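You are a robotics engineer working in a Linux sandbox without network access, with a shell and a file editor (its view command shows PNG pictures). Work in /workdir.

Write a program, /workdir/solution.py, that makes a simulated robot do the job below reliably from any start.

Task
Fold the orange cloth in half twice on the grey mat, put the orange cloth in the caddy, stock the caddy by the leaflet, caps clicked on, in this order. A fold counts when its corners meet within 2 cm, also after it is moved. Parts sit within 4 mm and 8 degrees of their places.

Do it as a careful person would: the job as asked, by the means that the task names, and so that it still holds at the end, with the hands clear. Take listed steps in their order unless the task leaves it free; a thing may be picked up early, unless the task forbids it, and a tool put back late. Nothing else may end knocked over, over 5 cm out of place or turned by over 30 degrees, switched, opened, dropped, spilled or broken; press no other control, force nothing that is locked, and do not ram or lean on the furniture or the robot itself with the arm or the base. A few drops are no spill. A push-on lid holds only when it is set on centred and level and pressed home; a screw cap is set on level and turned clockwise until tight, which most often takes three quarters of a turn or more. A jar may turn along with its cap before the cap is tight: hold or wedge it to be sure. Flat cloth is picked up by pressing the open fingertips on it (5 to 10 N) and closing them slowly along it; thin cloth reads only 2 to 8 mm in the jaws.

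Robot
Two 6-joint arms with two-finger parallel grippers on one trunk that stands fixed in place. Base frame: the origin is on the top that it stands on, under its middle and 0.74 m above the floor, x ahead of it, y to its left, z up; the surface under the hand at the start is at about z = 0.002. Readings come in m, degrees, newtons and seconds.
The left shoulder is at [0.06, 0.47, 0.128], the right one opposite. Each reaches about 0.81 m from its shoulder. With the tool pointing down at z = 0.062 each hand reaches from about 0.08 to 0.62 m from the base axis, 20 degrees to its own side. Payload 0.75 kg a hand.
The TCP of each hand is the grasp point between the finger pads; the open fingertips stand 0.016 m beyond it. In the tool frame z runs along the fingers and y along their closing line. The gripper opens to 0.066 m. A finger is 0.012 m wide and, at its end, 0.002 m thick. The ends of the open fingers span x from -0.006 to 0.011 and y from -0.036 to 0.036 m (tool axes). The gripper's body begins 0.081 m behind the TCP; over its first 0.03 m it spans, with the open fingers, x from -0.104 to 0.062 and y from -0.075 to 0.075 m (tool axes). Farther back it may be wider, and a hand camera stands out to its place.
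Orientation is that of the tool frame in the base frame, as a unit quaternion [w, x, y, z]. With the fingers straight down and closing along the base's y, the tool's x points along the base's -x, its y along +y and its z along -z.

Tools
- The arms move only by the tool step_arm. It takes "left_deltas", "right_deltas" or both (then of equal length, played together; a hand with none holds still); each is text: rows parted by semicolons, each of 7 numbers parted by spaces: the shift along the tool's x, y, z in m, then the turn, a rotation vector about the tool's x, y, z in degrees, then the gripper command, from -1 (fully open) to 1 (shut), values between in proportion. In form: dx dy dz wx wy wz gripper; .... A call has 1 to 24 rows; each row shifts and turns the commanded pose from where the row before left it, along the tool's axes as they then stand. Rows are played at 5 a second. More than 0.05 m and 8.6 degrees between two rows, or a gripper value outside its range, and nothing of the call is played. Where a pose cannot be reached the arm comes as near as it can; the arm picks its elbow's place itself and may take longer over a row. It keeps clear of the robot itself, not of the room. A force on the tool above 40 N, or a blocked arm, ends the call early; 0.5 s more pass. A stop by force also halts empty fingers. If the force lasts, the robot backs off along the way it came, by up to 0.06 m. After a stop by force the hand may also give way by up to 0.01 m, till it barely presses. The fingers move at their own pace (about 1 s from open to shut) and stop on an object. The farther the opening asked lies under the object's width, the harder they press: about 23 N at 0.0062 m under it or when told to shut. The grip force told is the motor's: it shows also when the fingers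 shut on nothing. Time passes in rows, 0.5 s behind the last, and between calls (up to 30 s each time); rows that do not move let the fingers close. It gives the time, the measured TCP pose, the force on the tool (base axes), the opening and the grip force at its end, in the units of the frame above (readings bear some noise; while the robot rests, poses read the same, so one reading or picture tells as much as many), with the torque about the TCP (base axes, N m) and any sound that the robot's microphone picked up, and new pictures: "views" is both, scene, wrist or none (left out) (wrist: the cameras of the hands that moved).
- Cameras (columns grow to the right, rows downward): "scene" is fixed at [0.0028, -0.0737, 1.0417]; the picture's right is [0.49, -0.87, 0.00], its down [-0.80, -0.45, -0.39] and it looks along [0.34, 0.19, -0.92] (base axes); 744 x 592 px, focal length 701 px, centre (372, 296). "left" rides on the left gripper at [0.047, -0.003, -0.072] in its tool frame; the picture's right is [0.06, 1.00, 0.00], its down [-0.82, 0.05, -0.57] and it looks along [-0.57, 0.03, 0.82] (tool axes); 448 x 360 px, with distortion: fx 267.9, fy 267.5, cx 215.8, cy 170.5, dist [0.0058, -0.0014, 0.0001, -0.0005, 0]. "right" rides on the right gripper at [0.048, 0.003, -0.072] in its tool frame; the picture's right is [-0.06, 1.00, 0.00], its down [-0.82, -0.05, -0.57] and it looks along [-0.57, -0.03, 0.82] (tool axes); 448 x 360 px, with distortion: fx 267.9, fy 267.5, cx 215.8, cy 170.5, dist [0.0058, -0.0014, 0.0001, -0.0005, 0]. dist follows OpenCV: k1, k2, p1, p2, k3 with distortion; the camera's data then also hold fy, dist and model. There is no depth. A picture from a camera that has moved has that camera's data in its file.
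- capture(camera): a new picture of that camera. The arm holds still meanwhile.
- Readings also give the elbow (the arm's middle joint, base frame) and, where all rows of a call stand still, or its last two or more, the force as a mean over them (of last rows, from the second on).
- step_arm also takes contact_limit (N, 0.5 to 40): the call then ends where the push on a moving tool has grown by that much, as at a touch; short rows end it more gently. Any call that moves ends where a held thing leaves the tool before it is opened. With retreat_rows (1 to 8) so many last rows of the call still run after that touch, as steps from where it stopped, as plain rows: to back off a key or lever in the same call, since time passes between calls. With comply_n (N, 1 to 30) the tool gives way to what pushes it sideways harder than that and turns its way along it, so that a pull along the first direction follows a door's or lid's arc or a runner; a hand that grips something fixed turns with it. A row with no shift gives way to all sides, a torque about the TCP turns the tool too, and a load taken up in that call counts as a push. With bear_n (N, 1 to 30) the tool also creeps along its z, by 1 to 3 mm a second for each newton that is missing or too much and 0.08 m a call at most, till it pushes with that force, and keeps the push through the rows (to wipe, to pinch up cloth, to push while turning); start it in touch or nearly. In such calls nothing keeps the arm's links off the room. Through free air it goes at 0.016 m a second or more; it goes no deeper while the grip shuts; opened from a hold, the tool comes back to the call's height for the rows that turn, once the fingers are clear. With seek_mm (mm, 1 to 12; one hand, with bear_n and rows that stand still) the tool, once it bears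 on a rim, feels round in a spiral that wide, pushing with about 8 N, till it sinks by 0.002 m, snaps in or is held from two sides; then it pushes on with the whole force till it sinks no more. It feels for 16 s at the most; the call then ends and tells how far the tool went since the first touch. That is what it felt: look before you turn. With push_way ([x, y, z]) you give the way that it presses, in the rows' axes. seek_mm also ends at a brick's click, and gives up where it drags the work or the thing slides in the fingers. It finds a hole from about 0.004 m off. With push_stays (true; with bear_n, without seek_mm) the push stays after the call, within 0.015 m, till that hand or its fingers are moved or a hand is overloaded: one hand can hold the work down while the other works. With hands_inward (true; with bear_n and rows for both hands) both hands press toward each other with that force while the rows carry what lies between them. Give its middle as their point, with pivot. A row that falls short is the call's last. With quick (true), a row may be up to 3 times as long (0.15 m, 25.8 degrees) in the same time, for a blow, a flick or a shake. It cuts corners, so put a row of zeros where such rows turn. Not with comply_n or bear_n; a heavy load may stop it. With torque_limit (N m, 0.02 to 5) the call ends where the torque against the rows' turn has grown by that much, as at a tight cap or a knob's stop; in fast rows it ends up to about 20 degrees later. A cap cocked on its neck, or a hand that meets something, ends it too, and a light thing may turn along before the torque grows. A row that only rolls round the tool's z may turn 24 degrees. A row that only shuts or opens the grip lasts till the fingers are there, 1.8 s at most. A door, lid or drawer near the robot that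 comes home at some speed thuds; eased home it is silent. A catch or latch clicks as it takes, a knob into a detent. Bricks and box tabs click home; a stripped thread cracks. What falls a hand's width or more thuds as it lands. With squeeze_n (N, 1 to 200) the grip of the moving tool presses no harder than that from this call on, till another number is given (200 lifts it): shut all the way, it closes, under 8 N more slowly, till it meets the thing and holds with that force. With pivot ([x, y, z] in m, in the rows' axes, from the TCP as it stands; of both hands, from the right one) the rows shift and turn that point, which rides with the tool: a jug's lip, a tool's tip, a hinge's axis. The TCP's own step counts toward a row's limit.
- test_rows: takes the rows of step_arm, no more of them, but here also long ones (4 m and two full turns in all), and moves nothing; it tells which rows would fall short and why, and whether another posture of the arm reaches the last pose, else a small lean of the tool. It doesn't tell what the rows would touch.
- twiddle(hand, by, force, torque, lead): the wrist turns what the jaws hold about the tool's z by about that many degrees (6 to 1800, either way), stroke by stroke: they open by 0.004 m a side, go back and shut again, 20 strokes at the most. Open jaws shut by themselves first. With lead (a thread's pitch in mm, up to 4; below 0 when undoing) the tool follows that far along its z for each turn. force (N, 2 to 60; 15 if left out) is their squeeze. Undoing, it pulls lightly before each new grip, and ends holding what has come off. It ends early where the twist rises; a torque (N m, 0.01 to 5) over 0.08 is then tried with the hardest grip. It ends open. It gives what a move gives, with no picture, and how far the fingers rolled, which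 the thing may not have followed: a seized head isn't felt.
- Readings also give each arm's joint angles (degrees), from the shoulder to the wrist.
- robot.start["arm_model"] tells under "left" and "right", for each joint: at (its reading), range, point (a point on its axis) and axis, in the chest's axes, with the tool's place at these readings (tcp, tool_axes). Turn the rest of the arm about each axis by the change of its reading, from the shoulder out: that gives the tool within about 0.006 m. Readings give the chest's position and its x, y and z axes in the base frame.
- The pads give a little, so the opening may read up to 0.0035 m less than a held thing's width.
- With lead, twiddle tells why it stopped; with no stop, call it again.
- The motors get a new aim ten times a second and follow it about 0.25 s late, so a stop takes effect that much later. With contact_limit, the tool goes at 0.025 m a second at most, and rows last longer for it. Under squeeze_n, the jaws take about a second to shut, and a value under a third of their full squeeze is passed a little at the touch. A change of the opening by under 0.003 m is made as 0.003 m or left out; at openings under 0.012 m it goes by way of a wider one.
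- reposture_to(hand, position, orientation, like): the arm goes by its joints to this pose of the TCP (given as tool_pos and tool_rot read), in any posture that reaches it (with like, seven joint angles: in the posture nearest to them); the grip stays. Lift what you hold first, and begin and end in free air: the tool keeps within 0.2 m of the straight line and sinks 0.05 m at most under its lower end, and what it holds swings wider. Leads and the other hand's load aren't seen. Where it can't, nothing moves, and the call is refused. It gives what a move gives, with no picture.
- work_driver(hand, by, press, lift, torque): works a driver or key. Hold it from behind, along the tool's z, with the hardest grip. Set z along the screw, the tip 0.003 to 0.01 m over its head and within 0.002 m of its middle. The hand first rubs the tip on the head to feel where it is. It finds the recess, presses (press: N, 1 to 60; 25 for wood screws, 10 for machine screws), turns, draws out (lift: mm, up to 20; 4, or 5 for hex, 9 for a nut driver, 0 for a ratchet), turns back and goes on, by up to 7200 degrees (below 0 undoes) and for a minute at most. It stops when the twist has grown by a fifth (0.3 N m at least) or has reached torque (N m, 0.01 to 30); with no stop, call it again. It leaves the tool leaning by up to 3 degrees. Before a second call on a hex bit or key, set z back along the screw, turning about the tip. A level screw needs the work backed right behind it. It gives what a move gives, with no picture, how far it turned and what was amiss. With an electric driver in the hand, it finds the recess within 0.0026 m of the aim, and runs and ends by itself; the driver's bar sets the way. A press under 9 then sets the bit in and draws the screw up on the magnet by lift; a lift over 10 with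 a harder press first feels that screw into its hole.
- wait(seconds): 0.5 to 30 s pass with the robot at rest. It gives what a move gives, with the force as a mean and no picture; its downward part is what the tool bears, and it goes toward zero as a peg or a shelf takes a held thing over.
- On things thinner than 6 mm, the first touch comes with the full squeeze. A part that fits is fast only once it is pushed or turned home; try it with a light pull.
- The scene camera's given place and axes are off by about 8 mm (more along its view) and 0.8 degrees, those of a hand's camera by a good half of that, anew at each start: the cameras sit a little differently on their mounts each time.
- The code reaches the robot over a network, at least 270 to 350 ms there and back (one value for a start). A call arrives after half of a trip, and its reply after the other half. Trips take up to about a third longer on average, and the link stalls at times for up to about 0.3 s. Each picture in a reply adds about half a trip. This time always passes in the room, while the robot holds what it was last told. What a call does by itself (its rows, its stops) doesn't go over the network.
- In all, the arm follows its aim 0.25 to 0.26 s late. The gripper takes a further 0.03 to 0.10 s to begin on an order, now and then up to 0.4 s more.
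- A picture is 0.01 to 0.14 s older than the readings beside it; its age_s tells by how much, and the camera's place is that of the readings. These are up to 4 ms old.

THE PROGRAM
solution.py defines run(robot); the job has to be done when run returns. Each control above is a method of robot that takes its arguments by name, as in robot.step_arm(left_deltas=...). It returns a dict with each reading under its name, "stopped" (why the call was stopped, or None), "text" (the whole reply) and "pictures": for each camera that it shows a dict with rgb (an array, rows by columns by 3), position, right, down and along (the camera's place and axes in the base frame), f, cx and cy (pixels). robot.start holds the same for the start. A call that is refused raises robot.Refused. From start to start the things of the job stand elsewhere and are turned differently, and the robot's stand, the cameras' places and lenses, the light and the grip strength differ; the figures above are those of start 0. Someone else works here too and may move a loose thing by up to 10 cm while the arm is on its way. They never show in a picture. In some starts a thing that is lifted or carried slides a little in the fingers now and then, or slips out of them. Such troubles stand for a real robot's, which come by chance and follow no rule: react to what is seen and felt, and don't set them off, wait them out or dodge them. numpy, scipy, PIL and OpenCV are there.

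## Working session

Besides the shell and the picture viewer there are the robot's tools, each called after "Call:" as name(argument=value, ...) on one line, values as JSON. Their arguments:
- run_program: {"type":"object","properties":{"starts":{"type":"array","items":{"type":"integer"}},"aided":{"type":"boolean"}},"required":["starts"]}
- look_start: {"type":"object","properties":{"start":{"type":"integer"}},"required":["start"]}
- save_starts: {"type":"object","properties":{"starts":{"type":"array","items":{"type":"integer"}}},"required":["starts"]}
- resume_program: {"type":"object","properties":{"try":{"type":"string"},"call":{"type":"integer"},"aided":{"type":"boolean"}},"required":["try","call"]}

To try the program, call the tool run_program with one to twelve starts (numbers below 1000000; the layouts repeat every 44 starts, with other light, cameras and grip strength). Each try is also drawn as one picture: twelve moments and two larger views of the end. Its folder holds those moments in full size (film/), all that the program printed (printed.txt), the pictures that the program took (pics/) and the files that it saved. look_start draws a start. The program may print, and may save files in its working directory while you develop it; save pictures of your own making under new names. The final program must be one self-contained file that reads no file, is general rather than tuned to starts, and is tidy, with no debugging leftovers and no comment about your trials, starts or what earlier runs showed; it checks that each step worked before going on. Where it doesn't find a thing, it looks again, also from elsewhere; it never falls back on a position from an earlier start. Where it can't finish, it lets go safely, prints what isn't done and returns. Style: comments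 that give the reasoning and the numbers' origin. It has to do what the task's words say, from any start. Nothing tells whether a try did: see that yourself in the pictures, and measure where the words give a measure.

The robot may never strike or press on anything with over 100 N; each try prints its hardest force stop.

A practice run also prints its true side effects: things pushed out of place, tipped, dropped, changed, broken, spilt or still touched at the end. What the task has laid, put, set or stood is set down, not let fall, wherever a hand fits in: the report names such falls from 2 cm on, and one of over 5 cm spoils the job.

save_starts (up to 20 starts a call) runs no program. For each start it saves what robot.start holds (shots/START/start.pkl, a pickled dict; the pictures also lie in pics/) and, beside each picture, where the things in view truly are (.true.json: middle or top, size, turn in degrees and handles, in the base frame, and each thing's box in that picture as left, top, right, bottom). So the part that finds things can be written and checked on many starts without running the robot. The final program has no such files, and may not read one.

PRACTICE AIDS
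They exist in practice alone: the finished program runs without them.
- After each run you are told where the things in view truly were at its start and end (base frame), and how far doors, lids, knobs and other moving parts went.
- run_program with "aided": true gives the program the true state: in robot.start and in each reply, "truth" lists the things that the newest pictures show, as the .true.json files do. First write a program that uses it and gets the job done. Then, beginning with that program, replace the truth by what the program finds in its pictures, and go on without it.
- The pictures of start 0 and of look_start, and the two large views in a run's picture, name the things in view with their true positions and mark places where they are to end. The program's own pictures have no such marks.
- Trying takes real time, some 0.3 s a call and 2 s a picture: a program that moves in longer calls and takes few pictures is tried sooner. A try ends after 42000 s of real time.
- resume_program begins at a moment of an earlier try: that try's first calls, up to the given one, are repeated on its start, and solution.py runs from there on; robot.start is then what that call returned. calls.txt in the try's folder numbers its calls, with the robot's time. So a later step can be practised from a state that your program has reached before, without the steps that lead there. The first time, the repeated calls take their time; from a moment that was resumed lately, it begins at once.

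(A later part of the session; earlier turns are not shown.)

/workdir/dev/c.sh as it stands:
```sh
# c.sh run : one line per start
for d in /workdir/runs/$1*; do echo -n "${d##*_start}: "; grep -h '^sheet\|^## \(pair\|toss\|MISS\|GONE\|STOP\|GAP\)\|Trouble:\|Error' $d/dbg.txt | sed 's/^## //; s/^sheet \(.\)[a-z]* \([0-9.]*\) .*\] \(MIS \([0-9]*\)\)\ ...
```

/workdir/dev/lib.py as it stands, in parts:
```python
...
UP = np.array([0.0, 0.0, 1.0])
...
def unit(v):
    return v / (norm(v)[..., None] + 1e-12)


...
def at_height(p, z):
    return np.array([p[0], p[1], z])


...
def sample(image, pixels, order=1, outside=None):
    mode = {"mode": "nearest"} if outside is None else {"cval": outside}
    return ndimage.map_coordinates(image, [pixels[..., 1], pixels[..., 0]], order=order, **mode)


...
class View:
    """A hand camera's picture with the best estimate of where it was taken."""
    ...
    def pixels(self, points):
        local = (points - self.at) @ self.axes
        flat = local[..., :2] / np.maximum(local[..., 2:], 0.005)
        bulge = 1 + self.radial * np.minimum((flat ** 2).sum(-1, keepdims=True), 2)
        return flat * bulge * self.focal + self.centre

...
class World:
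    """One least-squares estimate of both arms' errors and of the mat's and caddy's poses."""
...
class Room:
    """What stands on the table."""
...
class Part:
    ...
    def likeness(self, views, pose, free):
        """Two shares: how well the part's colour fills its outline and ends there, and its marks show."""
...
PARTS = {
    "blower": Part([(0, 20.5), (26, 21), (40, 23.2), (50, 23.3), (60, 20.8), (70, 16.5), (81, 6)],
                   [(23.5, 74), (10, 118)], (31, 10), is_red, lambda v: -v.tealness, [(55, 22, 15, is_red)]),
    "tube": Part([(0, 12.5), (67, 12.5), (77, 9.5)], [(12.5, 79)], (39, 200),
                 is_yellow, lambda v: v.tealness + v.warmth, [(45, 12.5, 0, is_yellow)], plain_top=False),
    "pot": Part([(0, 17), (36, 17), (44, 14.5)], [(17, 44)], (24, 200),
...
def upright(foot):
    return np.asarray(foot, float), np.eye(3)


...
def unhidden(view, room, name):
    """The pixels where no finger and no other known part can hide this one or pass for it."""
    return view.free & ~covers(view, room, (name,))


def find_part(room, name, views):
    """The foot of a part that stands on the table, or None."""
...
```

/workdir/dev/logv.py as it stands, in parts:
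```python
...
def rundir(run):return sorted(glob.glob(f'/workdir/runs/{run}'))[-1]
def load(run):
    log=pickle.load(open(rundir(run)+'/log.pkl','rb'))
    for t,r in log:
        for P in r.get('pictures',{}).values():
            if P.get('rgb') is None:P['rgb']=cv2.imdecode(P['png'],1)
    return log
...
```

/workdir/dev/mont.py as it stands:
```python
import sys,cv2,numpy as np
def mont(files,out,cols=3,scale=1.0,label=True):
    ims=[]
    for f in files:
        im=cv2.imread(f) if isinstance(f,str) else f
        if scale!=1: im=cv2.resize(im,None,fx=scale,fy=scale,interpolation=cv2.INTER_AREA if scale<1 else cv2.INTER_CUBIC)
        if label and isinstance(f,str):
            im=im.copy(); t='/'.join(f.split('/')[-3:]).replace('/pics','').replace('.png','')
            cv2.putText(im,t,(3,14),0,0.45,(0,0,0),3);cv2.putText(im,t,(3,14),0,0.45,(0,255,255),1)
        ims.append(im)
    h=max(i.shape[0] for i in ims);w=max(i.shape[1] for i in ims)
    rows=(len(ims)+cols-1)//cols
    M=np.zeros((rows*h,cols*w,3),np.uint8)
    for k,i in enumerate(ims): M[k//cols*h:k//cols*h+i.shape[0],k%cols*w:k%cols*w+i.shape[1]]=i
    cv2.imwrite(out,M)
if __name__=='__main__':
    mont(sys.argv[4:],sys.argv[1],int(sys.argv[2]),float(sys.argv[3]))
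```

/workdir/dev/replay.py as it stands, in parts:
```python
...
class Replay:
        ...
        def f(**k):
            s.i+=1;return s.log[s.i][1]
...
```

```bash
cd /workdir; bash dev/c.sh 137 | cut -c1-1100; tail -22 runs/137_start51/dbg.txt | cut -c1-200; echo; tail -30 runs/137_start55/dbg.txt | cut -c1-200
```

```text
44: l.432 P155b 3-0 l.957 l1.012 s.527(7) p.268(9) t.249(11) 
45: l.374 P154f 3-2 l.927 l1.006 s.539(14) p.272(7) t.260(10) 
46: l.291 P209f 3-2 l.966 l1.016 l1.021 s.531(8) p.267(8) t.252(9) 
47: l.388 P205f 3-2 l.950 l1.021 s.535(12) p.271(12) t.254(13) 
48: l.404 P144b 3-0 l.881 l.965 l.997 l.985 l1.007 P113f 3-2 l.941 l1.011 l1.008 l1.016 P148b 0-1~ l.936 l1.016 l1.009 l1.018 P128b 3-0 l.990 l1.005 l1.019 l1.015 P118b 3-0 l.945 l.995 l1.018 l1.018 l1.021 P174b 2-3 l.981 l1.014 l1.013 l1.016 P163b 2-3 l.940 l1.018 l1.019 
49: l.375 P125b 3-0 l.956 l1.016 l1.020 s.538(12) p.276(14) t.258(17) 
50: l.300 P198b 0-2 l.438 P195f 0-1 l.959 l1.020 s.530(7) p.260(10) STOP the cloth does not lie as it should toss right l.314 P164b 3~-2 l.590 P231f 1-2~ l.986 l1.004 l1.001 l1.019 l1.018 s.539(19) p.269(20) t.252(23) 
51: l.355 P236b 3-0 l.791 P162f 2-1 l.932 l1.010 l1.004 l1.016 P145f 2-1 l.964 l1.011 s.532(12) p.261(13) ValueError: not enough values to unpack (expected 2, got 0) 
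52: l.381 P170b 3-0 l.885 l.989 l1.008 l1.027 s.534(16) p.273(13) t.270(15) 
55: l.359 P161b 3-0 l.941 l.998 l1.012 s.527(14) p.265(15) t.251(17) 
58: l.410 P209f x-x l1.000 l1.007 s.529(13) p.276(27) STOP the cloth does not lie as it should toss right l.487 P169b x-x l.928 l1.016 s.522(14) GAP 10 p.257(19) STOP the cloth does not lie as it should toss right l.320 P184b x-x l.622 P130f x-x GONE l.622 P197f x-x l.968 l1.005 s.518(11) GAP 12 p.267(19) STOP the cloth does not lie as it should toss right l.244 P129b x-x l.497 P174f x-x l.901 l.977 P83b x-x l.900 l.996 s.528(19) STOP the strip lies out of reach toss right l.311 P287f x-x l.537 P174b x-x l.418 P173f x-1~ l.391 P199b x-x l.457 P192b x-1~ l.885 P192f x-x l.918 l.932 P123f x-x l.929 l.998 P193b x-x l.919 l.985 s.519(15) GAP 12 p.270(17) STOP the cloth does not lie as it should 
59: l.414 P149b 3-0 l.829 P127b 3~-x l.905 l.971 l1.007 s.535(9) p.269(10) t.259(4) 
230  659 l n5 [0.4714 0.185  0.0431] e [-0.5 -0.4  3.1 -0.2 -0.1  0.5] F [0.2, -0.6, 2.7] op 0.0036 18.1  
231  661 l n5 [0.4918 0.2135 0.0164] e [ 0.2 -0.9  0.4 -0.3 -0.2 -0.1] F [-0.3, -0.5, 2.2] op 0.0036 18.1  
232  663 l n2 [0.4917 0.2145 0.0149] e [-0.1  1.  -1.5  0.1  0.1  0. ] F [-1.2, 1.2, 1.7] op 0.0257 0.1  
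233  665 l n5 [0.4922 0.2148 0.0615] e [ 0.7  0.3 -3.4  0.1  0.5 -0. ] F [1.2, -1.1, -4.2] op 0.0257 0.1  
Traceback (most recent call last):
  File "solution.py", line 2453, in dev_run
    try: main(Rec(robot))
         ~~~~^^^^^^^^^^^^
  File "solution.py", line 2388, in main
    fold_and_stow(arms, room)
    ~~~~~~~~~~~~~^^^^^^^^^^^^
  File "solution.py", line 2035, in fold_and_stow
    return carry_out(arms, room, sheet, stow, is_packet, lambda stowed: is_stowed(stowed, room.world))
  File "solution.py", line 2018, in carry_out
    sheet = look_at_cloth(arms, step is stow)
  File "solution.py", line 1385, in look_at_cloth
    sheet = Sheet.seen_in(views, target)
  File "solution.py", line 1236, in seen_in
    masks, seen = zip(*(grid.warp(view, view.orange(), z) for view in views))
    ^^^^^^^^^^^
ValueError: not enough values to unpack (expected 2, got 0)


285  853 l n9 [0.2449 0.2989 0.2544] e [-0.5 -0.2 -0.4  0.2  0.3  0.2] F [1.6, -3.0, 2.6] op 0.0659 0.0  
found {'blower': [140, 155], 'tube': [218, 401], 'pot': [223, 171], 'lid': [213, 97], 'blue cap': [417, 369], 'black cap': [222, 266]}
## LOST bottle pick None
{'name': 'white spray bottle', 'centre': [0.214, 0.332, 0.048], 'size': [0.032, 0.032, 0.096], 'yaw': -147.0, 'tilt': 0, 'foot_top_z': [0.0, 0.096]}
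287  860 l n24 [0.3037 0.3901 0.2534] e [-0.3 -1.5 -0.7 -0.   0.3 -0.3] F [-3.5, 0.5, -4.1] op 0.0659 0.1  
288  863 l n10 [0.324  0.4196 0.2543] e [-0.4 -0.4 -0.5 -0.2  0.1 -0.2] F [-4.3, 0.6, -4.0] op 0.0659 0.1  
289  866 l n9 [0.2951 0.2408 0.2555] e [ 0.7  0.8  0.6  0.   0.2 -0.2] F [-4.3, 3.3, -3.1] op 0.0659 0.1  
290  869 l n11 [0.3267 0.2036 0.2555] e [ 0.2 -0.7  0.7  0.3 -0.2  0.3] F [-3.5, 3.2, -2.8] op 0.0659 0.0  
291  873 l n13 [0.2722 0.3257 0.2534] e [ 0.2  0.5 -1.5 -0.2  0.  -0.2] F [2.7, -3.3, 2.8] op 0.0659 0.1  
292  876 l n9 [0.3036 0.422  0.2537] e [-1.1 -0.8 -1.1 -0.2  0.4  0.3] F [4.2, -1.7, 3.0] op 0.0659 0.0  
293  878 l n7 [0.4222 0.3651 0.2552] e [-0.6  0.3  0.4 -0.   0.  -0.2] F [-5.2, 2.7, -3.5] op 0.0659 0.0  
caddy [-0.1 -0.  -0. ] [[344, 369], [428, 435]]
294  886 l n24 [0.2563 0.4973 0.2542] e [ 1.4 -0.8 -0.6 -0.2 -0.5 -0. ] F [4.1, 1.0, 1.8] op 0.0659 0.2  
295  887 l n2 [0.2561 0.4971 0.2541] e [ 1.2 -1.  -0.6 -0.3 -0.5 -0. ] F [3.0, 0.2, 1.7] op 0.0659 0.0  
296  891 l n16 [0.3964 0.4651 0.2539] e [-0.6  0.3 -0.9  0.1  0.6  0.1] F [-5.3, 1.2, -3.3] op 0.0659 0.1  
297  897 l n23 [0.3766 0.2364 0.2544] e [-0.7  1.1 -0.3  0.5 -0.4 -0.2] F [-5.3, 2.5, -4.1] op 0.0659 0.1  
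298  900 l n7 [0.2774 0.1545 0.2549] e [ 1.6 -1.9  0.1 -0.  -0.   0.1] F [0.4, 0.7, -0.6] op 0.0659 0.0  
299  904 l n19 [0.2174 0.1459 0.2548] e [ 0.2  1.1 -0.  -0.  -0.3  0.3] F [-1.8, 5.7, -2.1] op 0.0659 0.0  
300  909 l n16 [0.2643 0.1043 0.2555] e [ 0.1  0.7  0.7 -0.   0.4  0.1] F [-2.6, 5.8, -2.3] op 0.0659 0.2  
301  911 l n8 [0.1657 0.2424 0.2544] e [ 0.8 -0.3 -0.5 -0.1 -0.4  0. ] F [0.5, -4.6, 2.1] op 0.0659 0.1  
302  914 l n9 [0.2453 0.2986 0.2529] e [-0.1 -0.4 -1.9  0.   0.1 -0.1] F [1.6, -3.3, 2.7] op 0.0659 0.0  
found {'blower': [140, 155], 'tube': [218, 401], 'pot': [222, 170], 'lid': [213, 97], 'blue cap': [417, 369], 'black cap': [222, 266]}
## LOST bottle pick None
{'name': 'white spray bottle', 'centre': [0.214, 0.332, 0.048], 'size': [0.032, 0.032, 0.096], 'yaw': -147.0, 'tilt': 0, 'foot_top_z': [0.0, 0.096]}
304  916 l n2 [0.2452 0.2988 0.2526] e [-0.1  0.2 -0.3 -0.  -0.   0. ] F [2.3, -2.0, 2.2] op 0.0659 0.0  
304  916 r n2 [ 0.2799 -0.4401  0.2545] e [-0.1  0.   0.  -0.   0.   0. ] F [0.5, 0.1, -0.7] op 0.0659 0.1  
305  922 l n24 [0.2885 0.3505 0.2531] e [-0.1 -0.8 -0.5 -0.   0.3 -0.2] F [-3.5, 1.7, -3.3] op 0.0659 0.1  
305  922 r n24 [ 0.277  -0.4406  0.2546] e [-1.2  0.   0.5  0.1 -0.  -0.1] F [3.9, 0.5, 2.6] op 0.0659 0.1  
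306  924 l n6 [0.2972 0.3607 0.2534] e [-0.5 -0.1 -0.6 -0.1  0.3 -0.2] F [-3.3, 1.1, -3.7] op 0.0659 0.0  
306  924 r n6 [ 0.2764 -0.4406  0.2547] e [-1.4  0.2  0.7  0.1  0.  -0.3] F [4.2, 0.9, 2.9] op 0.0659 0.1  
```

```bash
cd /workdir && cat src/f_sheet.py; sed -n 1,110p src/g_cloth.py
```

```text
# ---------------------------------------------------------------------------------------------
# Seeing the cloth
# ---------------------------------------------------------------------------------------------

SIDE = 0.278        # of the cloth, as it measures lying flat
CLOTH_Z = 0.004     # the top of one layer on the mat


class Sheet:
    """The cloth's outline as the views show it at the height of an edge that lies on the mat."""

    @classmethod
    def seen_in(cls, views, middle, z=CLOTH_Z):
        """The largest orange thing round this place, or None."""
        grid = Map(middle - 0.36, middle + 0.36, 0.001)
        masks, seen = zip(*(grid.warp(view, view.orange(), z) for view in views))
        share = (np.array(masks) * seen).sum(0) / np.maximum(np.sum(seen, 0), 1)
        found = blobs(share > 0.5, 5000)
        dbg_views(views)  #DBG
        return cls(grid, ndimage.binary_fill_holes(found[0]), share, np.any(seen, 0)) if found else None

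    def __init__(self, grid, mask, share, seen):
        self.grid, self.mask, self.share, self.seen = grid, mask, share, seen
        self.unseen = np.sum(grow(mask, 3) & ~seen)
        self.area = self.mask.sum() * self.grid.cell ** 2 / SIDE ** 2
        self.middle = self.grid.to_table(np.argwhere(self.mask).mean(0)[::-1], 0)
        rim = max(cv2.findContours(self.mask.astype(np.uint8), cv2.RETR_EXTERNAL, cv2.CHAIN_APPROX_NONE)[0], key=len)
        self.yaw = cv2.minAreaRect(rim)[2]
        # The outline runs anticlockwise, with a point for each mm.
        rim = ndimage.gaussian_filter1d(rim[::-1, 0].astype(float), 1, 0, mode="wrap")
        run = np.r_[0, np.cumsum(norm(np.diff(rim, axis=0)))]
        self.rim = self.grid.to_table(np.stack([np.interp(np.arange(run[-1]), run, c) for c in rim.T], 1), 0)

    def taut(self):
        """The same with its hollows bridged, as where a hem bows up between its corners."""
        hull = cv2.convexHull(cv2.findNonZero(self.mask.astype(np.uint8)))
        return Sheet(self.grid, cv2.fillConvexPoly(np.zeros(self.mask.shape, np.uint8), hull, 1) > 0, self.share, self.seen)

    def border(self, way):
        """The straight line along the side that faces about this way, as (point, outward heading)."""
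        way += wrap(self.yaw - way, 90)
        offsets = self.rim - self.middle
        out, along = offsets @ toward(way), offsets @ toward(way + 90)
        keep = (out > 0) & (np.abs(along) < 0.75 * np.abs(along).max())
        fit = least_squares(lambda line: line[0] + line[1] * along[keep] - out[keep], [np.median(out[keep]), 0],
                            loss="cauchy", f_scale=0.001).x
        return self.middle + toward(way) * fit[0], way - np.degrees(np.arctan(fit[1]))

    def frame(self, way):
        """Where the four borders meet, anticlockwise from the corner ahead and to the left."""
        lines = [self.border(way + 90 * k) for k in range(4)]
        normals = np.array([toward(h)[:2] for _, h in lines])
        reach = np.array([p @ toward(h) for p, h in lines])
        return np.array([at_height(np.linalg.solve(normals[[k, k - 3]], reach[[k, k - 3]]), 0) for k in range(4)])

    def shape(self, way):
        """The frame's sides, and how far each of its corners lies off the outline."""
        frame = self.frame(way)
        return norm(frame - np.roll(frame, -1, 0)), np.array([norm(self.nearest(p) - p) for p in frame])

    def shift_in(self, view, near):
        """How a close view has the straight edge at this place shifted, or None if it is not there."""
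        along = unit(np.roll(self.rim, -3, 0) - np.roll(self.rim, 3, 0))
        points = self.rim + UP * CLOTH_Z
        keep = np.flatnonzero((norm(self.rim - at_height(near, 0)) < 0.05) & view.sees(points))[::2]
        points, outward = points[keep], np.cross(along[keep], UP)
        i, found, _ = view.find_edges(points, along[keep], outward, -view.tealness, 18, 0.15)
        beyond = ((view.on_plane(found, CLOTH_Z) - points[i]) * outward[i]).sum(1)
        if len(i) == 0 or np.sum(np.abs(beyond - np.median(beyond)) < 0.003) < 0.35 * len(keep):
            return None
        dbg("shift %.1f" % (np.median(beyond) * 1e3), np.sum(np.abs(beyond - np.median(beyond)) < 0.003), len(keep))  #DBG
        return unit(outward.sum(0)) * np.median(beyond)

    def still_in(self, view, near):
        """Whether a close view has most of the cloth round this place where it was."""
        points = self.grid.points(CLOTH_Z)[::2, ::2]
        inside = grow(self.mask, -5)[::2, ::2] & (norm(points - near) < 0.035) & view.sees(points)
        orange = sample(view.orange(), view.pixels(points[inside]), 0, False) > 0
        dbg("still", orange.sum(), inside.sum())  #DBG
        return orange.sum() >= 0.6 * inside.sum()

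    def nearest(self, p):
        return self.rim[np.argmin(norm(self.rim - at_height(p, 0)))]

    def edge(self, p, way):
        """Where a line from p leaves the cloth, as a mean over the width of a pinch."""
        offsets = self.rim - at_height(p, 0)
        near = (np.abs(offsets @ toward(way + 90)) < 0.016) & (offsets @ toward(way) > 0)
        return at_height(p, 0) + toward(way) * np.median(offsets[near] @ toward(way))

    def peaks(self):
        """Points of the outline that may be corners: (doubt, index in the outline, inward heading).

        A corner that lies free is sharp, square and at the same place in all views; the end of a
        fold is blunter, and as it stands higher the views disagree about it.
        """
        def chords(mm):
            return [unit(np.roll(self.rim, -sign * mm, 0) - self.rim) for sign in (1, -1)]

        def angles(mm):
            ahead, behind = chords(mm)
            return np.degrees(np.arctan2(np.cross(ahead, behind)[:, 2], (ahead * behind).sum(1))) % 360

        fine, mid, coarse = angles(5), angles(11), angles(22)
        disputed = ndimage.uniform_filter(4 * self.share * (1 - self.share), 21)
        result = []
        for k in np.flatnonzero((mid == ndimage.minimum_filter1d(mid, 31, mode="wrap")) & (mid < 145)):
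            doubt = max(0, fine[k] - 105) + abs(mid[k] - 92) / 2 + abs(coarse[k] - 88) / 2
            doubt += 200 * sample(disputed, self.grid.to_cells(self.rim[k:k + 1]))[0]
            result.append((doubt, k, heading(sum(chords(22))[k])))
        return sorted(result)

    def hems(self):
        """Pairs of peaks that may be the ends of one hem, as (doubt, [(corner, along the hem, across it)] * 2).

        Between neighbouring corners the outline is no longer than the hem and winds little; on
        its way to the opposite corner it has to get round a third one.
        """
        ways = np.roll(self.rim, -8, 0) - np.roll(self.rim, 8, 0)
        ways = np.degrees(np.arctan2(ways[:, 1], ways[:, 0]))
        winding = np.abs(wrap(np.roll(ways, -1) - ways))
        result = []
        for (doubt, i, inward), (other_doubt, j, other_inward) in itertools.permutations(self.peaks()[:8], 2):
            between_them = np.arange(i, i + (j - i) % len(self.rim)) % len(self.rim)
            chord = self.rim[j] - self.rim[i]
            if 0.1 < norm(chord) < SIDE + 0.012 and len(between_them) < 0.55 * len(self.rim):
                ends = (self.rim[i], inward - 45, inward + 45), (self.rim[j], other_inward + 45, other_inward - 45)
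                askew = abs(wrap(ends[0][1] - heading(chord))) + abs(wrap(ends[1][1] - heading(-chord)))
                doubts = (doubt, other_doubt, askew / 6, winding[between_them[18:-18]].sum() / 5,
                          max(0, len(between_them) - 1000 * SIDE) / 2, 300 * max(0, 0.18 - norm(chord)))
                dbg_hem(ends, doubts)  #DBG
                result.append((sum(doubts), ends))
        return sorted(result, key=lambda hem: hem[0])


def caddy_side(world):
    """How far right the caddy reaches."""
    return world.point("caddy", box_points(BLOCK[0], TRAY[1], 1))[:, 1].min()


def work_place(world):
    """Where the cloth is spread: as far left as the mat, the caddy and the right hand's reach allow."""
    x, y, _ = world.pose("mat")[0]
    return np.array([x - 0.035, min(0.03, y + MAT_HALF[0] - 0.004, caddy_side(world) - 0.02) - SIDE / 2 - 0.016, 0])


def look_at_cloth(arms, caddy_first=False):
    """Three views from nearly straight above, turned so that the fingers hide different parts.

    If they miss some of the cloth, more are added from round about.
    """
    arms.jaws.update(dict.fromkeys(SHOULDER, FULL_OPENING))
    place, tray, views = work_place(arms.world), arms.world.point("caddy", TRAY_MIDDLE), []
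    on_mat = [("right", place + [*offset, 0]) for offset in ((0.03, 0), (0.03, 0.1), (0, -0.12), (-0.08, 0.03))]
    at_caddy = [("left", tray + [*offset, 0]) for offset in ((0, 0), (-0.1, -0.08))]
    for side, target in at_caddy + on_mat if caddy_first else on_mat + at_caddy:
        others, fresh = {other: PARKED[other] for other in SHOULDER if other != side}, []
        for turn in (60, 0, -60):
            pose = looking_at(target, heading(target - SHOULDER[side]) + turn, -20, 0.245)
            if reachable(side, *pose):
                travel(arms, {side: pose, **({} if fresh else others)}, look=True)
                fresh.append(arms.view(side))
        arms.world.adjust(fresh, ("mat", "caddy"), CLOSE)
        views += fresh
        sheet = Sheet.seen_in(views, target)
        if sheet and sheet.unseen < 150:
            break
    if not sheet:
        raise Trouble("the cloth was not found")
    return sheet
# ---------------------------------------------------------------------------------------------
# Handling the cloth
# ---------------------------------------------------------------------------------------------

PINCH = 0.032       # a narrower pinch raises too low a pleat to hold
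NIP = 0.026         # wide enough to straddle a crease
WIDE_NIP = 0.05     # and the corner of a packet
FOLD_WAY = 84       # about the heading that the first crease faces; both hands then reach both of its ends
LEANS = range(-30, 46, 5)
BANKS = (0, -15, 15, -30, 30, -45, 45)


def raised(stance, z):
    """Poses with the lowest corner of the fingertips, which are 0.01 wide, at this height."""
    return {side: tip_pose(at_height(tip, z + 0.005 * abs(np.sin(np.radians(angles[1])))), angles)
            for side, (tip, angles) in stance.items()}


def one_step(poses):
    return {side: [pose] for side, pose in poses.items()}


def shifted(arms, side, shift):
    p, R = arms.pose(side)
    return p + shift, R


def rise(arms, sides, height=0.05):
    return arms.move_all({side: [shifted(arms, side, UP * 0.02), shifted(arms, side, UP * height)]
                          for side in sides}, step=0.012)


def downward(arms, side, force=5):
    """The options with which a call presses straight down; 5 N take hold of cloth."""
    return {"bear_n": force, "push_way": (-arms.pose(side)[1][2]).round(4).tolist()}


def lower(arms, stance, top):
    """Bring the fingertips to just over the cloth; the arms are too stiff to go further unfelt."""
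    arms.move_all(one_step(raised(stance, top + 0.012)), step=0.01, rest=1)
    arms.settle(raised(stance, top + 0.008), 0.0015)
    arms.move_all(one_step(raised(stance, top + 0.004)), rest=1)


def come_down(arms, sheet, stance, opening, top=CLOTH_Z, at_hems=False):
    """Lower the hands after a close look. Gives the stance as that mends it, or None if the cloth is gone.

    Only hands at a flat hem are mended: the camera looks aslant, and so misplaces what is raised.
    """
    arms.jaws.update(dict.fromkeys(stance, opening))
    travel(arms, raised(stance, top + 0.05), look=True)
    mended = {}
    for side, (tip, angles) in stance.items():
        view = arms.view(side)
        shift = sheet.shift_in(view, tip) if at_hems else 0
        if shift is None or not sheet.still_in(view, tip):
            dbg("## GONE")  #DBG
            return None
        mended[side] = tip + shift, angles
    lower(arms, mended, top)
    return mended


def holds_cloth(arms, side):
    """One layer reads 0.0012, a pleat 0.002 and more, and empty fingers less than 0.0005."""
    return arms.opening(side) > 0.001


def pinch(arms, side, place, inward, top, attempts=3):
    """Press and shut the lowered fingers. Where the edge slides out of them, they try further in."""
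    (tip, angles), opening = place, arms.jaws[side]
    for attempt in range(attempts):
        if attempt:
            arms.jaws[side] = opening
            rise(arms, [side], 0.025)
            lower(arms, {side: (tip + toward(inward) * 0.003 * attempt, angles)}, top)
        arms.play({side: [(arms.joints(side), opening)] * 5}, squeeze_n=200, **downward(arms, side))
        # Under a limit to their squeeze the jaws shut within the one row.
        arms.play({side: [(arms.joints(side), 0)]}, squeeze_n=20, **downward(arms, side))
        dbg("pinch", side, arms.opening(side))  #DBG
        if holds_cloth(arms, side):
            return True
    return False


def shut_shifting(arms, side, shift, **options):
    """Shut the jaws while the hand shifts. It starts a row ahead, as the arm follows later than the jaws."""
    rows = int((arms.jaws[side] + 0.002) / 0.0072) + 1
    track = arms.track({side: [shifted(arms, side, shift)]}, norm(shift) / rows)[side]
    openings = np.linspace(arms.jaws[side], 0.013, len(track))
    arms.play({side: [(joints, opening) for (joints, _), opening in zip(track, openings)]}, squeeze_n=200, **options)
    arms.play({side: [(arms.joints(side), 0)]}, squeeze_n=20, **options)


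def nip(arms, side, inward, force=3):
    """Take a crease that the lowered fingers straddle. Says whether they hold it.

    The hand goes inward as the jaws close, so the finger on the cloth stays put and drags no layer
    over another.
    """
    arms.play({side: [(arms.joints(side), arms.jaws[side])] * 5}, squeeze_n=200, **downward(arms, side, force))
    shut_shifting(arms, side, inward * (arms.jaws[side] / 2 + 0.001), **downward(arms, side, force))
    return holds_cloth(arms, side)


def lift(arms, stance):
    """Lift the pinched cloth a little. Says whether all hands hold it; if not, all let go."""
    if all(holds_cloth(arms, side) for side in stance):
        arms.move_all(one_step(raised(stance, 0.04)), step=0.008, tied=True)
        if all(holds_cloth(arms, side) for side in stance):
```

```bash
cd /workdir && grep -h '^like\|^found' runs/137_start55/dbg.txt | grep -i 'bottle\|found' | head -12 | cut -c1-200; ls runs/137_start55 | head -50 | tr '\n' ' '; cat dev/logv.py dev/replay.py dev/fake.py | head -70
```

```text
found {'blower': [140, 155], 'tube': [219, 400], 'pot': [223, 170], 'lid': [214, 97], 'blue cap': [417, 368], 'black cap': [223, 265], 'bottle': [210, 333]}
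found {'blower': [140, 155], 'tube': [219, 401], 'pot': [223, 170], 'lid': [214, 96], 'blue cap': [418, 369], 'black cap': [223, 266]}
found {'blower': [140, 155], 'tube': [219, 401], 'pot': [222, 170], 'lid': [214, 96], 'blue cap': [417, 369], 'black cap': [223, 266]}
found {'blower': [140, 155], 'tube': [218, 401], 'pot': [222, 170], 'lid': [214, 97], 'blue cap': [418, 369], 'black cap': [223, 266]}
found {'blower': [140, 155], 'tube': [218, 401], 'pot': [222, 170], 'lid': [214, 97], 'blue cap': [417, 369], 'black cap': [222, 266]}
found {'blower': [140, 155], 'tube': [218, 401], 'pot': [223, 171], 'lid': [213, 97], 'blue cap': [417, 369], 'black cap': [222, 266]}
found {'blower': [140, 155], 'tube': [218, 401], 'pot': [222, 170], 'lid': [213, 97], 'blue cap': [417, 369], 'black cap': [222, 266]}
calls.txt dbg dbg.txt film film.png log.pkl pics printed.txt solution.py state_laid_37.pkl state_laid_58.pkl state_laid_71.pkl state_laid_83.pkl state_packet_185.pkl state_prebottle_218.pkl state_strip_104.pkl state_survey_25.pkl state_tray_203.pkl import sys,pickle,cv2,numpy as np,glob
sys.path.insert(0,'/workdir/dev')
from mont import mont
def rundir(run):return sorted(glob.glob(f'/workdir/runs/{run}'))[-1]
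def load(run):
    log=pickle.load(open(rundir(run)+'/log.pkl','rb'))
    for t,r in log:
        for P in r.get('pictures',{}).values():
            if P.get('rgb') is None:P['rgb']=cv2.imdecode(P['png'],1)
    return log
def pics(run,sel=None,cam=None,tag=None):
    log=load(run);out=[]
    for i,(t,r) in enumerate(log):
        if sel and i not in sel:continue
        if tag and not t.startswith(tag):continue
        for c,P in r.get('pictures',{}).items():
            if cam and c not in cam:continue
            im=np.ascontiguousarray(P['rgb'][...,::-1])
            if c=='scene' and cam!=['scene']:im=cv2.resize(im,(452,360),interpolation=cv2.INTER_AREA)[:,:448].copy()
            s=f'{i} {t} {c[0]}';cv2.putText(im,s,(3,20),0,0.7,(0,0,0),4);cv2.putText(im,s,(3,20),0,0.7,(0,255,255),1);out.append(im)
    return out
if __name__=='__main__':
    a=sys.argv;sel=[i for p in a[2].split(',') for i in range(int(p.split('-')[0]),int(p.split('-')[-1])+1)]
    ims=[i for run in a[1].split(',') for i in pics(run,sel,a[5].split(',') if len(a)>5 else None)]
    mont(ims,'/workdir/dev/v/a.png',int(a[3]),float(a[4]));print(len(ims))
import sys;sys.path.insert(0,'/workdir/dev')
from lib import *
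import lib
from logv import load,rundir
from mont import mont
lib.dbg_move=lambda *a:None
lib.dbg=lambda *a:print(*a)
class Replay:
    Refused=Exception
    def __init__(s,run):
        s.log=load(run);s.start=s.log[0][1];s.i=0
    def __getattr__(s,n):
        def f(**k):
            s.i+=1;return s.log[s.i][1]
        return f
def draw(v,things=('mat','caddy'),scale=1):
    im=cv2.resize(np.ascontiguousarray(v.rgb[...,::-1]),None,fx=scale,fy=scale,interpolation=cv2.INTER_CUBIC)
    w=v.world
    for t,es in(('mat',[MAT_EDGES]),('caddy',[CADDY_EDGES,RIM_EDGES])):
        if t not in things or t not in w.rough:continue
        for e in es:
            P=w.point(t,e.at)
            for p in v.pixels(P)[v.depth(P)>.02]:
                cv2.circle(im,tuple(np.clip((p+.5)*scale-.5,-1e4,1e4).round().astype(int).tolist()),1,(0,0,255),-1)
    return im
def offline_survey(run,last=None):
    log=load(run);w=World()
    allv=[]
    for i,(t,r) in enumerate(log):
        if i==0 or (t not in('','survey')):continue
        if last and i>last:break
        allv+=[View(r,s,w) for s in SHOULDER if s in r.get('pictures',{})]
    views=allv[:12]
    for side in SHOULDER:
        own = [view for view in views if view.side == side]
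        w.mounts[side] = (np.mean([v.given_mount[0] for v in own], 0),Rotation.from_matrix([v.given_mount[1] for v in own]).mean().as_matrix())
        w.learn_cast(own)
    w.adjust(views, ("fingers",), WIDE)
    w.put("mat", *find_rectangle(views, View.grey, MAT_HALF, MAT_TOP))
    assert find_caddy(w, [view for view in views if view.side == "left"], ("mat",))
    w.adjust(views, ("mat", "caddy"), WIDE, keep=False)
    for v in allv:v.balance()
    w.adjust(allv, ("mat", "caddy"), WIDE)
    return log,w,allv
"""a robot that only adds up its rows, for catching exceptions"""
```

```bash
cd /workdir && grep -n 'def dbg_like' -A4 dev/hook.py; grep -n 'def dbg_save' -A12 dev/hook.py; cat > dev/t20.py <<'E'
import sys;sys.path.insert(0,'/workdir/dev')
from replay import *
import pickle
run=sys.argv[1];log=load(run)
st=pickle.load(open(glob.glob(rundir(run)+'/state_prebottle*')[0],'rb')) if 0 else None
print([(i,t) for i,(t,r) in enumerate(log) if 'left' in r.get('pictures',{}) and i>200][:40])
E
sed -i '1a import glob' dev/t20.py; python dev/t20.py 137_start55; sed -n 1,140p src/b_view.py
```

```text
62:def dbg_like(*a): LIKE.append(a)
63-SH=dict(zip(['bottle','blower','tube','pot','blue cap','black cap','lid'],['white spray bottle','red air blower','yellow swab tube','green putty pot','blue bottle cap','black tube cap','green pot lid']))
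64-def dbg_name(): return os.getcwd().split('/')[-1].replace('start','')
65-def dbg_part(v,poses,tag):
66-    if not LOG:return
29:def dbg_save(name, arms, **extra):
30-    """state for resuming at the present call"""
31-    a = {k: v for k, v in vars(arms).items() if k not in ('robot', 'world', 'reply')}
32-    pickle.dump((dbg_key(arms.reply), dict(vars(arms.world)), a, extra), open('state_%s_%d.pkl' % (name, OFF[0] + len(LOG) - 1), 'wb'))
33-    dbg('saved', name, OFF[0] + len(LOG) - 1, arms.reply['time_s'])
34-def dbg_resume(robot):
35-    """arms, extra for a resumed try, or None"""
36-    import glob
37-    if robot.start['time_s'] == 0: return None
38-    key = np.array(dbg_key(robot.start)); best = None
39-    for f in glob.glob('/workdir/runs/*/state_*.pkl'):
40-        try: k, w, a, extra = pickle.load(open(f, 'rb'))
41-        except Exception: continue
[(202, 'packet'), (203, 'packet'), (204, 'tray'), (205, 'tray'), (206, 'tray'), (207, 'tray'), (208, 'tray'), (209, 'tray'), (211, 'tray'), (212, 'tray'), (213, 'tray'), (214, 'tray'), (215, 'tray'), (216, 'tray'), (217, 'tray'), (218, 'tray'), (220, 'bottle'), (221, 'bottle'), (222, 'bottle'), (223, 'bottle'), (224, 'bottle'), (225, 'bottle'), (227, 'bottle'), (228, 'bottle'), (229, 'bottle'), (230, 'bottle'), (231, 'bottle'), (232, 'bottle'), (233, 'bottle'), (234, 'bottle'), (237, 'bottle'), (238, 'bottle'), (239, 'bottle'), (240, 'bottle'), (241, 'bottle'), (242, 'bottle'), (244, 'bottle'), (245, 'bottle'), (246, 'bottle'), (247, 'bottle')]
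# ---------------------------------------------------------------------------------------------
# Pictures, and the calibration of the arms from them
# ---------------------------------------------------------------------------------------------

# Sizes of the mat and the caddy, measured in pictures. The caddy's own frame has x along the
# row of sockets, from the first to the last of the leaflet, and y from them toward the tray.
MAT_HALF = np.array([0.21, 0.19])
MAT_TOP = 0.002
BLOCK = (np.array([-0.1, -0.125, 0.0]), np.array([0.1, -0.063, 0.024]))
TRAY = (np.array([-0.1, -0.063, 0.0]), np.array([0.1, 0.125, 0.034]))
TRAY_MIDDLE = np.array([0.0, 0.031, 0.004])
TRAY_HALF = np.array([0.096, 0.09])
SOCKETS = np.array([[x, -0.094, 0.024] for x in (-0.07025, -0.01925, 0.02875, 0.07075)])
SOCKET_RADII = (0.0165, 0.0215, 0.013, 0.0175)
SOCKET_DEPTH = 0.02

# Colours are told by ln(red / green) and ln(blue / green), which shade hardly changes. Each
# camera's cast is taken out by bringing the wooden top to these values.
WOOD = np.array([0.25, -0.48])


class Edges:
    """Points on a thing's edges, with the edge's direction and the normals of both its faces."""

    def __init__(self, rows):
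        self.at, self.along, self.first, self.second = (np.array(c, float) for c in zip(*rows))


def box_edges(low, high, spacing=0.009):
    rows, axes = [], np.eye(3)
    for a, i, j in itertools.product(range(3), (0, 1), (0, 1)):
        b, c = (a + 1) % 3, (a + 2) % 3
        count = max(1, int((high[a] - low[a]) / spacing))
        for t in (np.arange(count) + 0.5) / count:
            p = np.empty(3)
            p[a], p[b], p[c] = low[a] + (high[a] - low[a]) * t, (low, high)[i][b], (low, high)[j][c]
            rows.append((p, axes[a], axes[b] * (2 * i - 1), axes[c] * (2 * j - 1)))
    return rows


MAT_EDGES = Edges(r for r in box_edges(np.r_[-MAT_HALF, 0], np.r_[MAT_HALF, MAT_TOP])
                  if r[0][2] == MAT_TOP)
CADDY_EDGES = Edges(r for r in box_edges(*BLOCK) + box_edges(*TRAY) if r[0][1] != TRAY[0][1])
RIM_EDGES = Edges((centre + radius * toward(a), toward(a + 90), -toward(a), -toward(a))
                  for centre, radius in zip(SOCKETS, SOCKET_RADII) for a in range(0, 360, 15))


def finger_lines(opening, sign):
    """The corners of a fingertip and the directions of the two long edges that outline the finger
    in its hand's camera (tool frame; triangulated from pictures at several openings)."""
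    near, far = (np.array([x, sign * opening / 2, TIP[2]]) for x in (0.0074, -0.0028))
    return near, far, np.array([0.18, sign * 0.511, -1]), np.array([-0.363, sign * 0.101, -1])


def finger_edges(opening):
    rows = []
    for sign in (-1, 1):
        near, far, outer, inner = finger_lines(opening, sign)
        for start, way, steps, out in ((near, outer, np.linspace(0.002, 0.03, 14), [1, 0, 0]),
                                       (far, inner, np.linspace(0.003, 0.055, 20), [0, -sign, 0]),
                                       (near, far - near, np.linspace(0.2, 0.8, 6), [0, -sign, 0])):
            rows += [(start + way * t, unit(way), out, out) for t in steps]
    return Edges(rows)


def read_pose(reply, side):
    turn = Rotation.from_quat(np.roll(reply[side + "_tool_rot"], -1))
    return np.array(reply[side + "_tool_pos"], float), turn.as_matrix()


def sample(image, pixels, order=1, outside=None):
    mode = {"mode": "nearest"} if outside is None else {"cval": outside}
    return ndimage.map_coordinates(image, [pixels[..., 1], pixels[..., 0]], order=order, **mode)


def blobs(mask, least):
    """The connected parts of a mask with at least so many pixels, the largest first."""
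    count, labels, stats, _ = cv2.connectedComponentsWithStats(mask.astype(np.uint8))
    order = sorted(range(1, count), key=lambda k: -stats[k, cv2.CC_STAT_AREA])
    return [labels == k for k in order if stats[k, cv2.CC_STAT_AREA] >= least]


def grow(mask, pixels):
    """The mask widened by so many pixels, or narrowed for a negative number."""
    disc = cv2.getStructuringElement(cv2.MORPH_ELLIPSE, (2 * abs(pixels) + 1,) * 2)
    return (cv2.dilate if pixels > 0 else cv2.erode)(mask.astype(np.uint8), disc) > 0


class View:
    """A hand camera's picture with the best estimate of where it was taken."""

    def __init__(self, reply, side, world):
        picture = reply["pictures"][side]
        self.side, self.world, self.rgb = side, world, picture["rgb"]
        self.shape = self.rgb.shape[:2]
        self.opening = reply[side + "_opening"]
        p, R = read_pose(reply, side)
        self.joints = inverse(side, p, R)
        axes = np.array([picture["right"], picture["down"], picture["along"]]).T
        self.given_mount = R.T @ (picture["position"] - p), R.T @ axes
        self.given_focal = np.array([picture["f"], picture.get("fy", picture["f"])])
        self.centre = np.array([picture["cx"], picture["cy"]]) - 0.5
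        self.radial = picture.get("dist", [0.0])[0]
        self.play = np.zeros(6)     # what the arm's model misses in this one posture
        self.covered = np.zeros(self.shape, bool)   # by parts, which hide the caddy's edges
        self.smooth = cv2.GaussianBlur(self.rgb.astype(np.float32), (0, 0), 0.7) + 4
        world.mounts.setdefault(side, self.given_mount)
        self.balance()
        self.place()

    def balance(self):
        cast = self.world.casts.get(self.side, np.zeros(2))
        image = self.smooth * np.exp([-cast[0], 0, -cast[1]]).astype(np.float32)
        red, green, blue = np.moveaxis(image, 2, 0)
        level = image.mean(axis=2)
        self.light = np.log(level)
        self.red, self.blue = np.log(red / green), np.log(blue / green)
        # Differences instead of ratios keep a blurred edge in its place.
        self.tealness, self.warmth = (green - red) / level, (red - blue) / level
        wood = (np.abs(self.red - WOOD[0]) < 0.12) & (np.abs(self.blue - WOOD[1]) < 0.15)
        self.table_light = np.median(self.light[wood] if wood.mean() > 0.02 else self.light)

    def place(self):
        """Take up the newest calibration."""
        self.tool = self.world.tool_pose(self.side, self.joints, self.play)
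        self.at, self.axes = self.world.camera_pose(self.side, self.tool)
        self.focal = self.given_focal * (1 + self.world.arm(self.side)[FOCAL] / 100)
        mask = np.zeros(self.shape, np.uint8)
        for sign in (-1, 1):
            near, far, outer, inner = finger_lines(self.opening, sign)
            # The last two corners take in the bulge at the finger's root.
            corners = [near, far, far + inner * 0.085, near + outer * 0.055,
                       near + outer * 0.046 + [0.005, 0, 0], near + outer * 0.046 + [0.005, sign * 0.05, 0],
                       near + outer * 0.07 + [-0.03, sign * 0.05, 0]]
            outline = self.pixels(self.from_tool(np.array(corners)))
            cv2.fillConvexPoly(mask, cv2.convexHull(np.round(outline).astype(np.int32)), 1)
        self.free = ~grow(mask, 3)

    def from_tool(self, points):
        return self.tool[0] + points @ self.tool[1].T
```

```bash
cd /workdir && python dev/logv.py 137_start55 220-223 2 1 && cat > dev/t20.py <<'E'
import sys,glob;sys.path.insert(0,'/workdir/dev')
from replay import *
import pickle
run=sys.argv[1];log=load(run)
k,w,a,extra=pickle.load(open(glob.glob(rundir(run)+'/state_prebottle*')[0],'rb'))
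W=World();vars(W).update(w)
room=Room(W);room.feet=dict(extra['feet'])
views=[View(log[i][1],'left',W) for i in range(220,226)]
lib.dbg_like=lambda n,f,p,l,k:print(n,f.round(3),p.round(3),round(l,2),k)
print(find_part(room,'bottle',views))
part=PARTS['bottle'];foot=np.array([.210,.333,0])
for v in views:
    free=[unhidden(v,room,'bottle')]
    px=v.pixels(np.array([foot+UP*.052+unit(at_height(v.at-foot,0))*.0158,foot+UP*.072+unit(at_height(v.at-foot,0))*.0125]))
    print(px.round(),np.round(part.likeness([v],upright(foot),free),2),[(round(float(sample(v.red,p[None])[0]),2),round(float(sample(v.blue,p[None])[0]),2),round(float(sample(v.light,p[None])[0]-v.table_light),2)) for p in px])
E
python dev/t20.py 137_start55
```

```text
4
bottle [0.217 0.327 0.   ] [0.21  0.332 0.   ] 0.18 3
None
[[131. -37.]
 [121. -49.]] [0. 0.] [(0.32, -0.62, -0.53), (0.33, -0.63, -0.53)]
[[297.   5.]
 [307.  -1.]] [0.64 0.  ] [(-0.0, -0.17, -0.28), (0.14, -0.37, -0.32)]
[[ 213. -111.]
 [ 213. -133.]] [0. 0.] [(0.23, -0.43, 0.01), (0.24, -0.43, 0.0)]
[[164.  91.]
 [158.  95.]] [0.68 0.  ] [(-0.13, -0.02, -0.56), (0.1, -0.3, -0.09)]
[[228. 182.]
 [229. 192.]] [0.29 0.  ] [(-0.36, 0.09, -0.76), (0.12, -0.35, -0.06)]
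[[ 77. 183.]
 [ 68. 193.]] [0. 0.] [(0.06, -0.15, -1.28), (0.06, -0.17, -1.18)]
```

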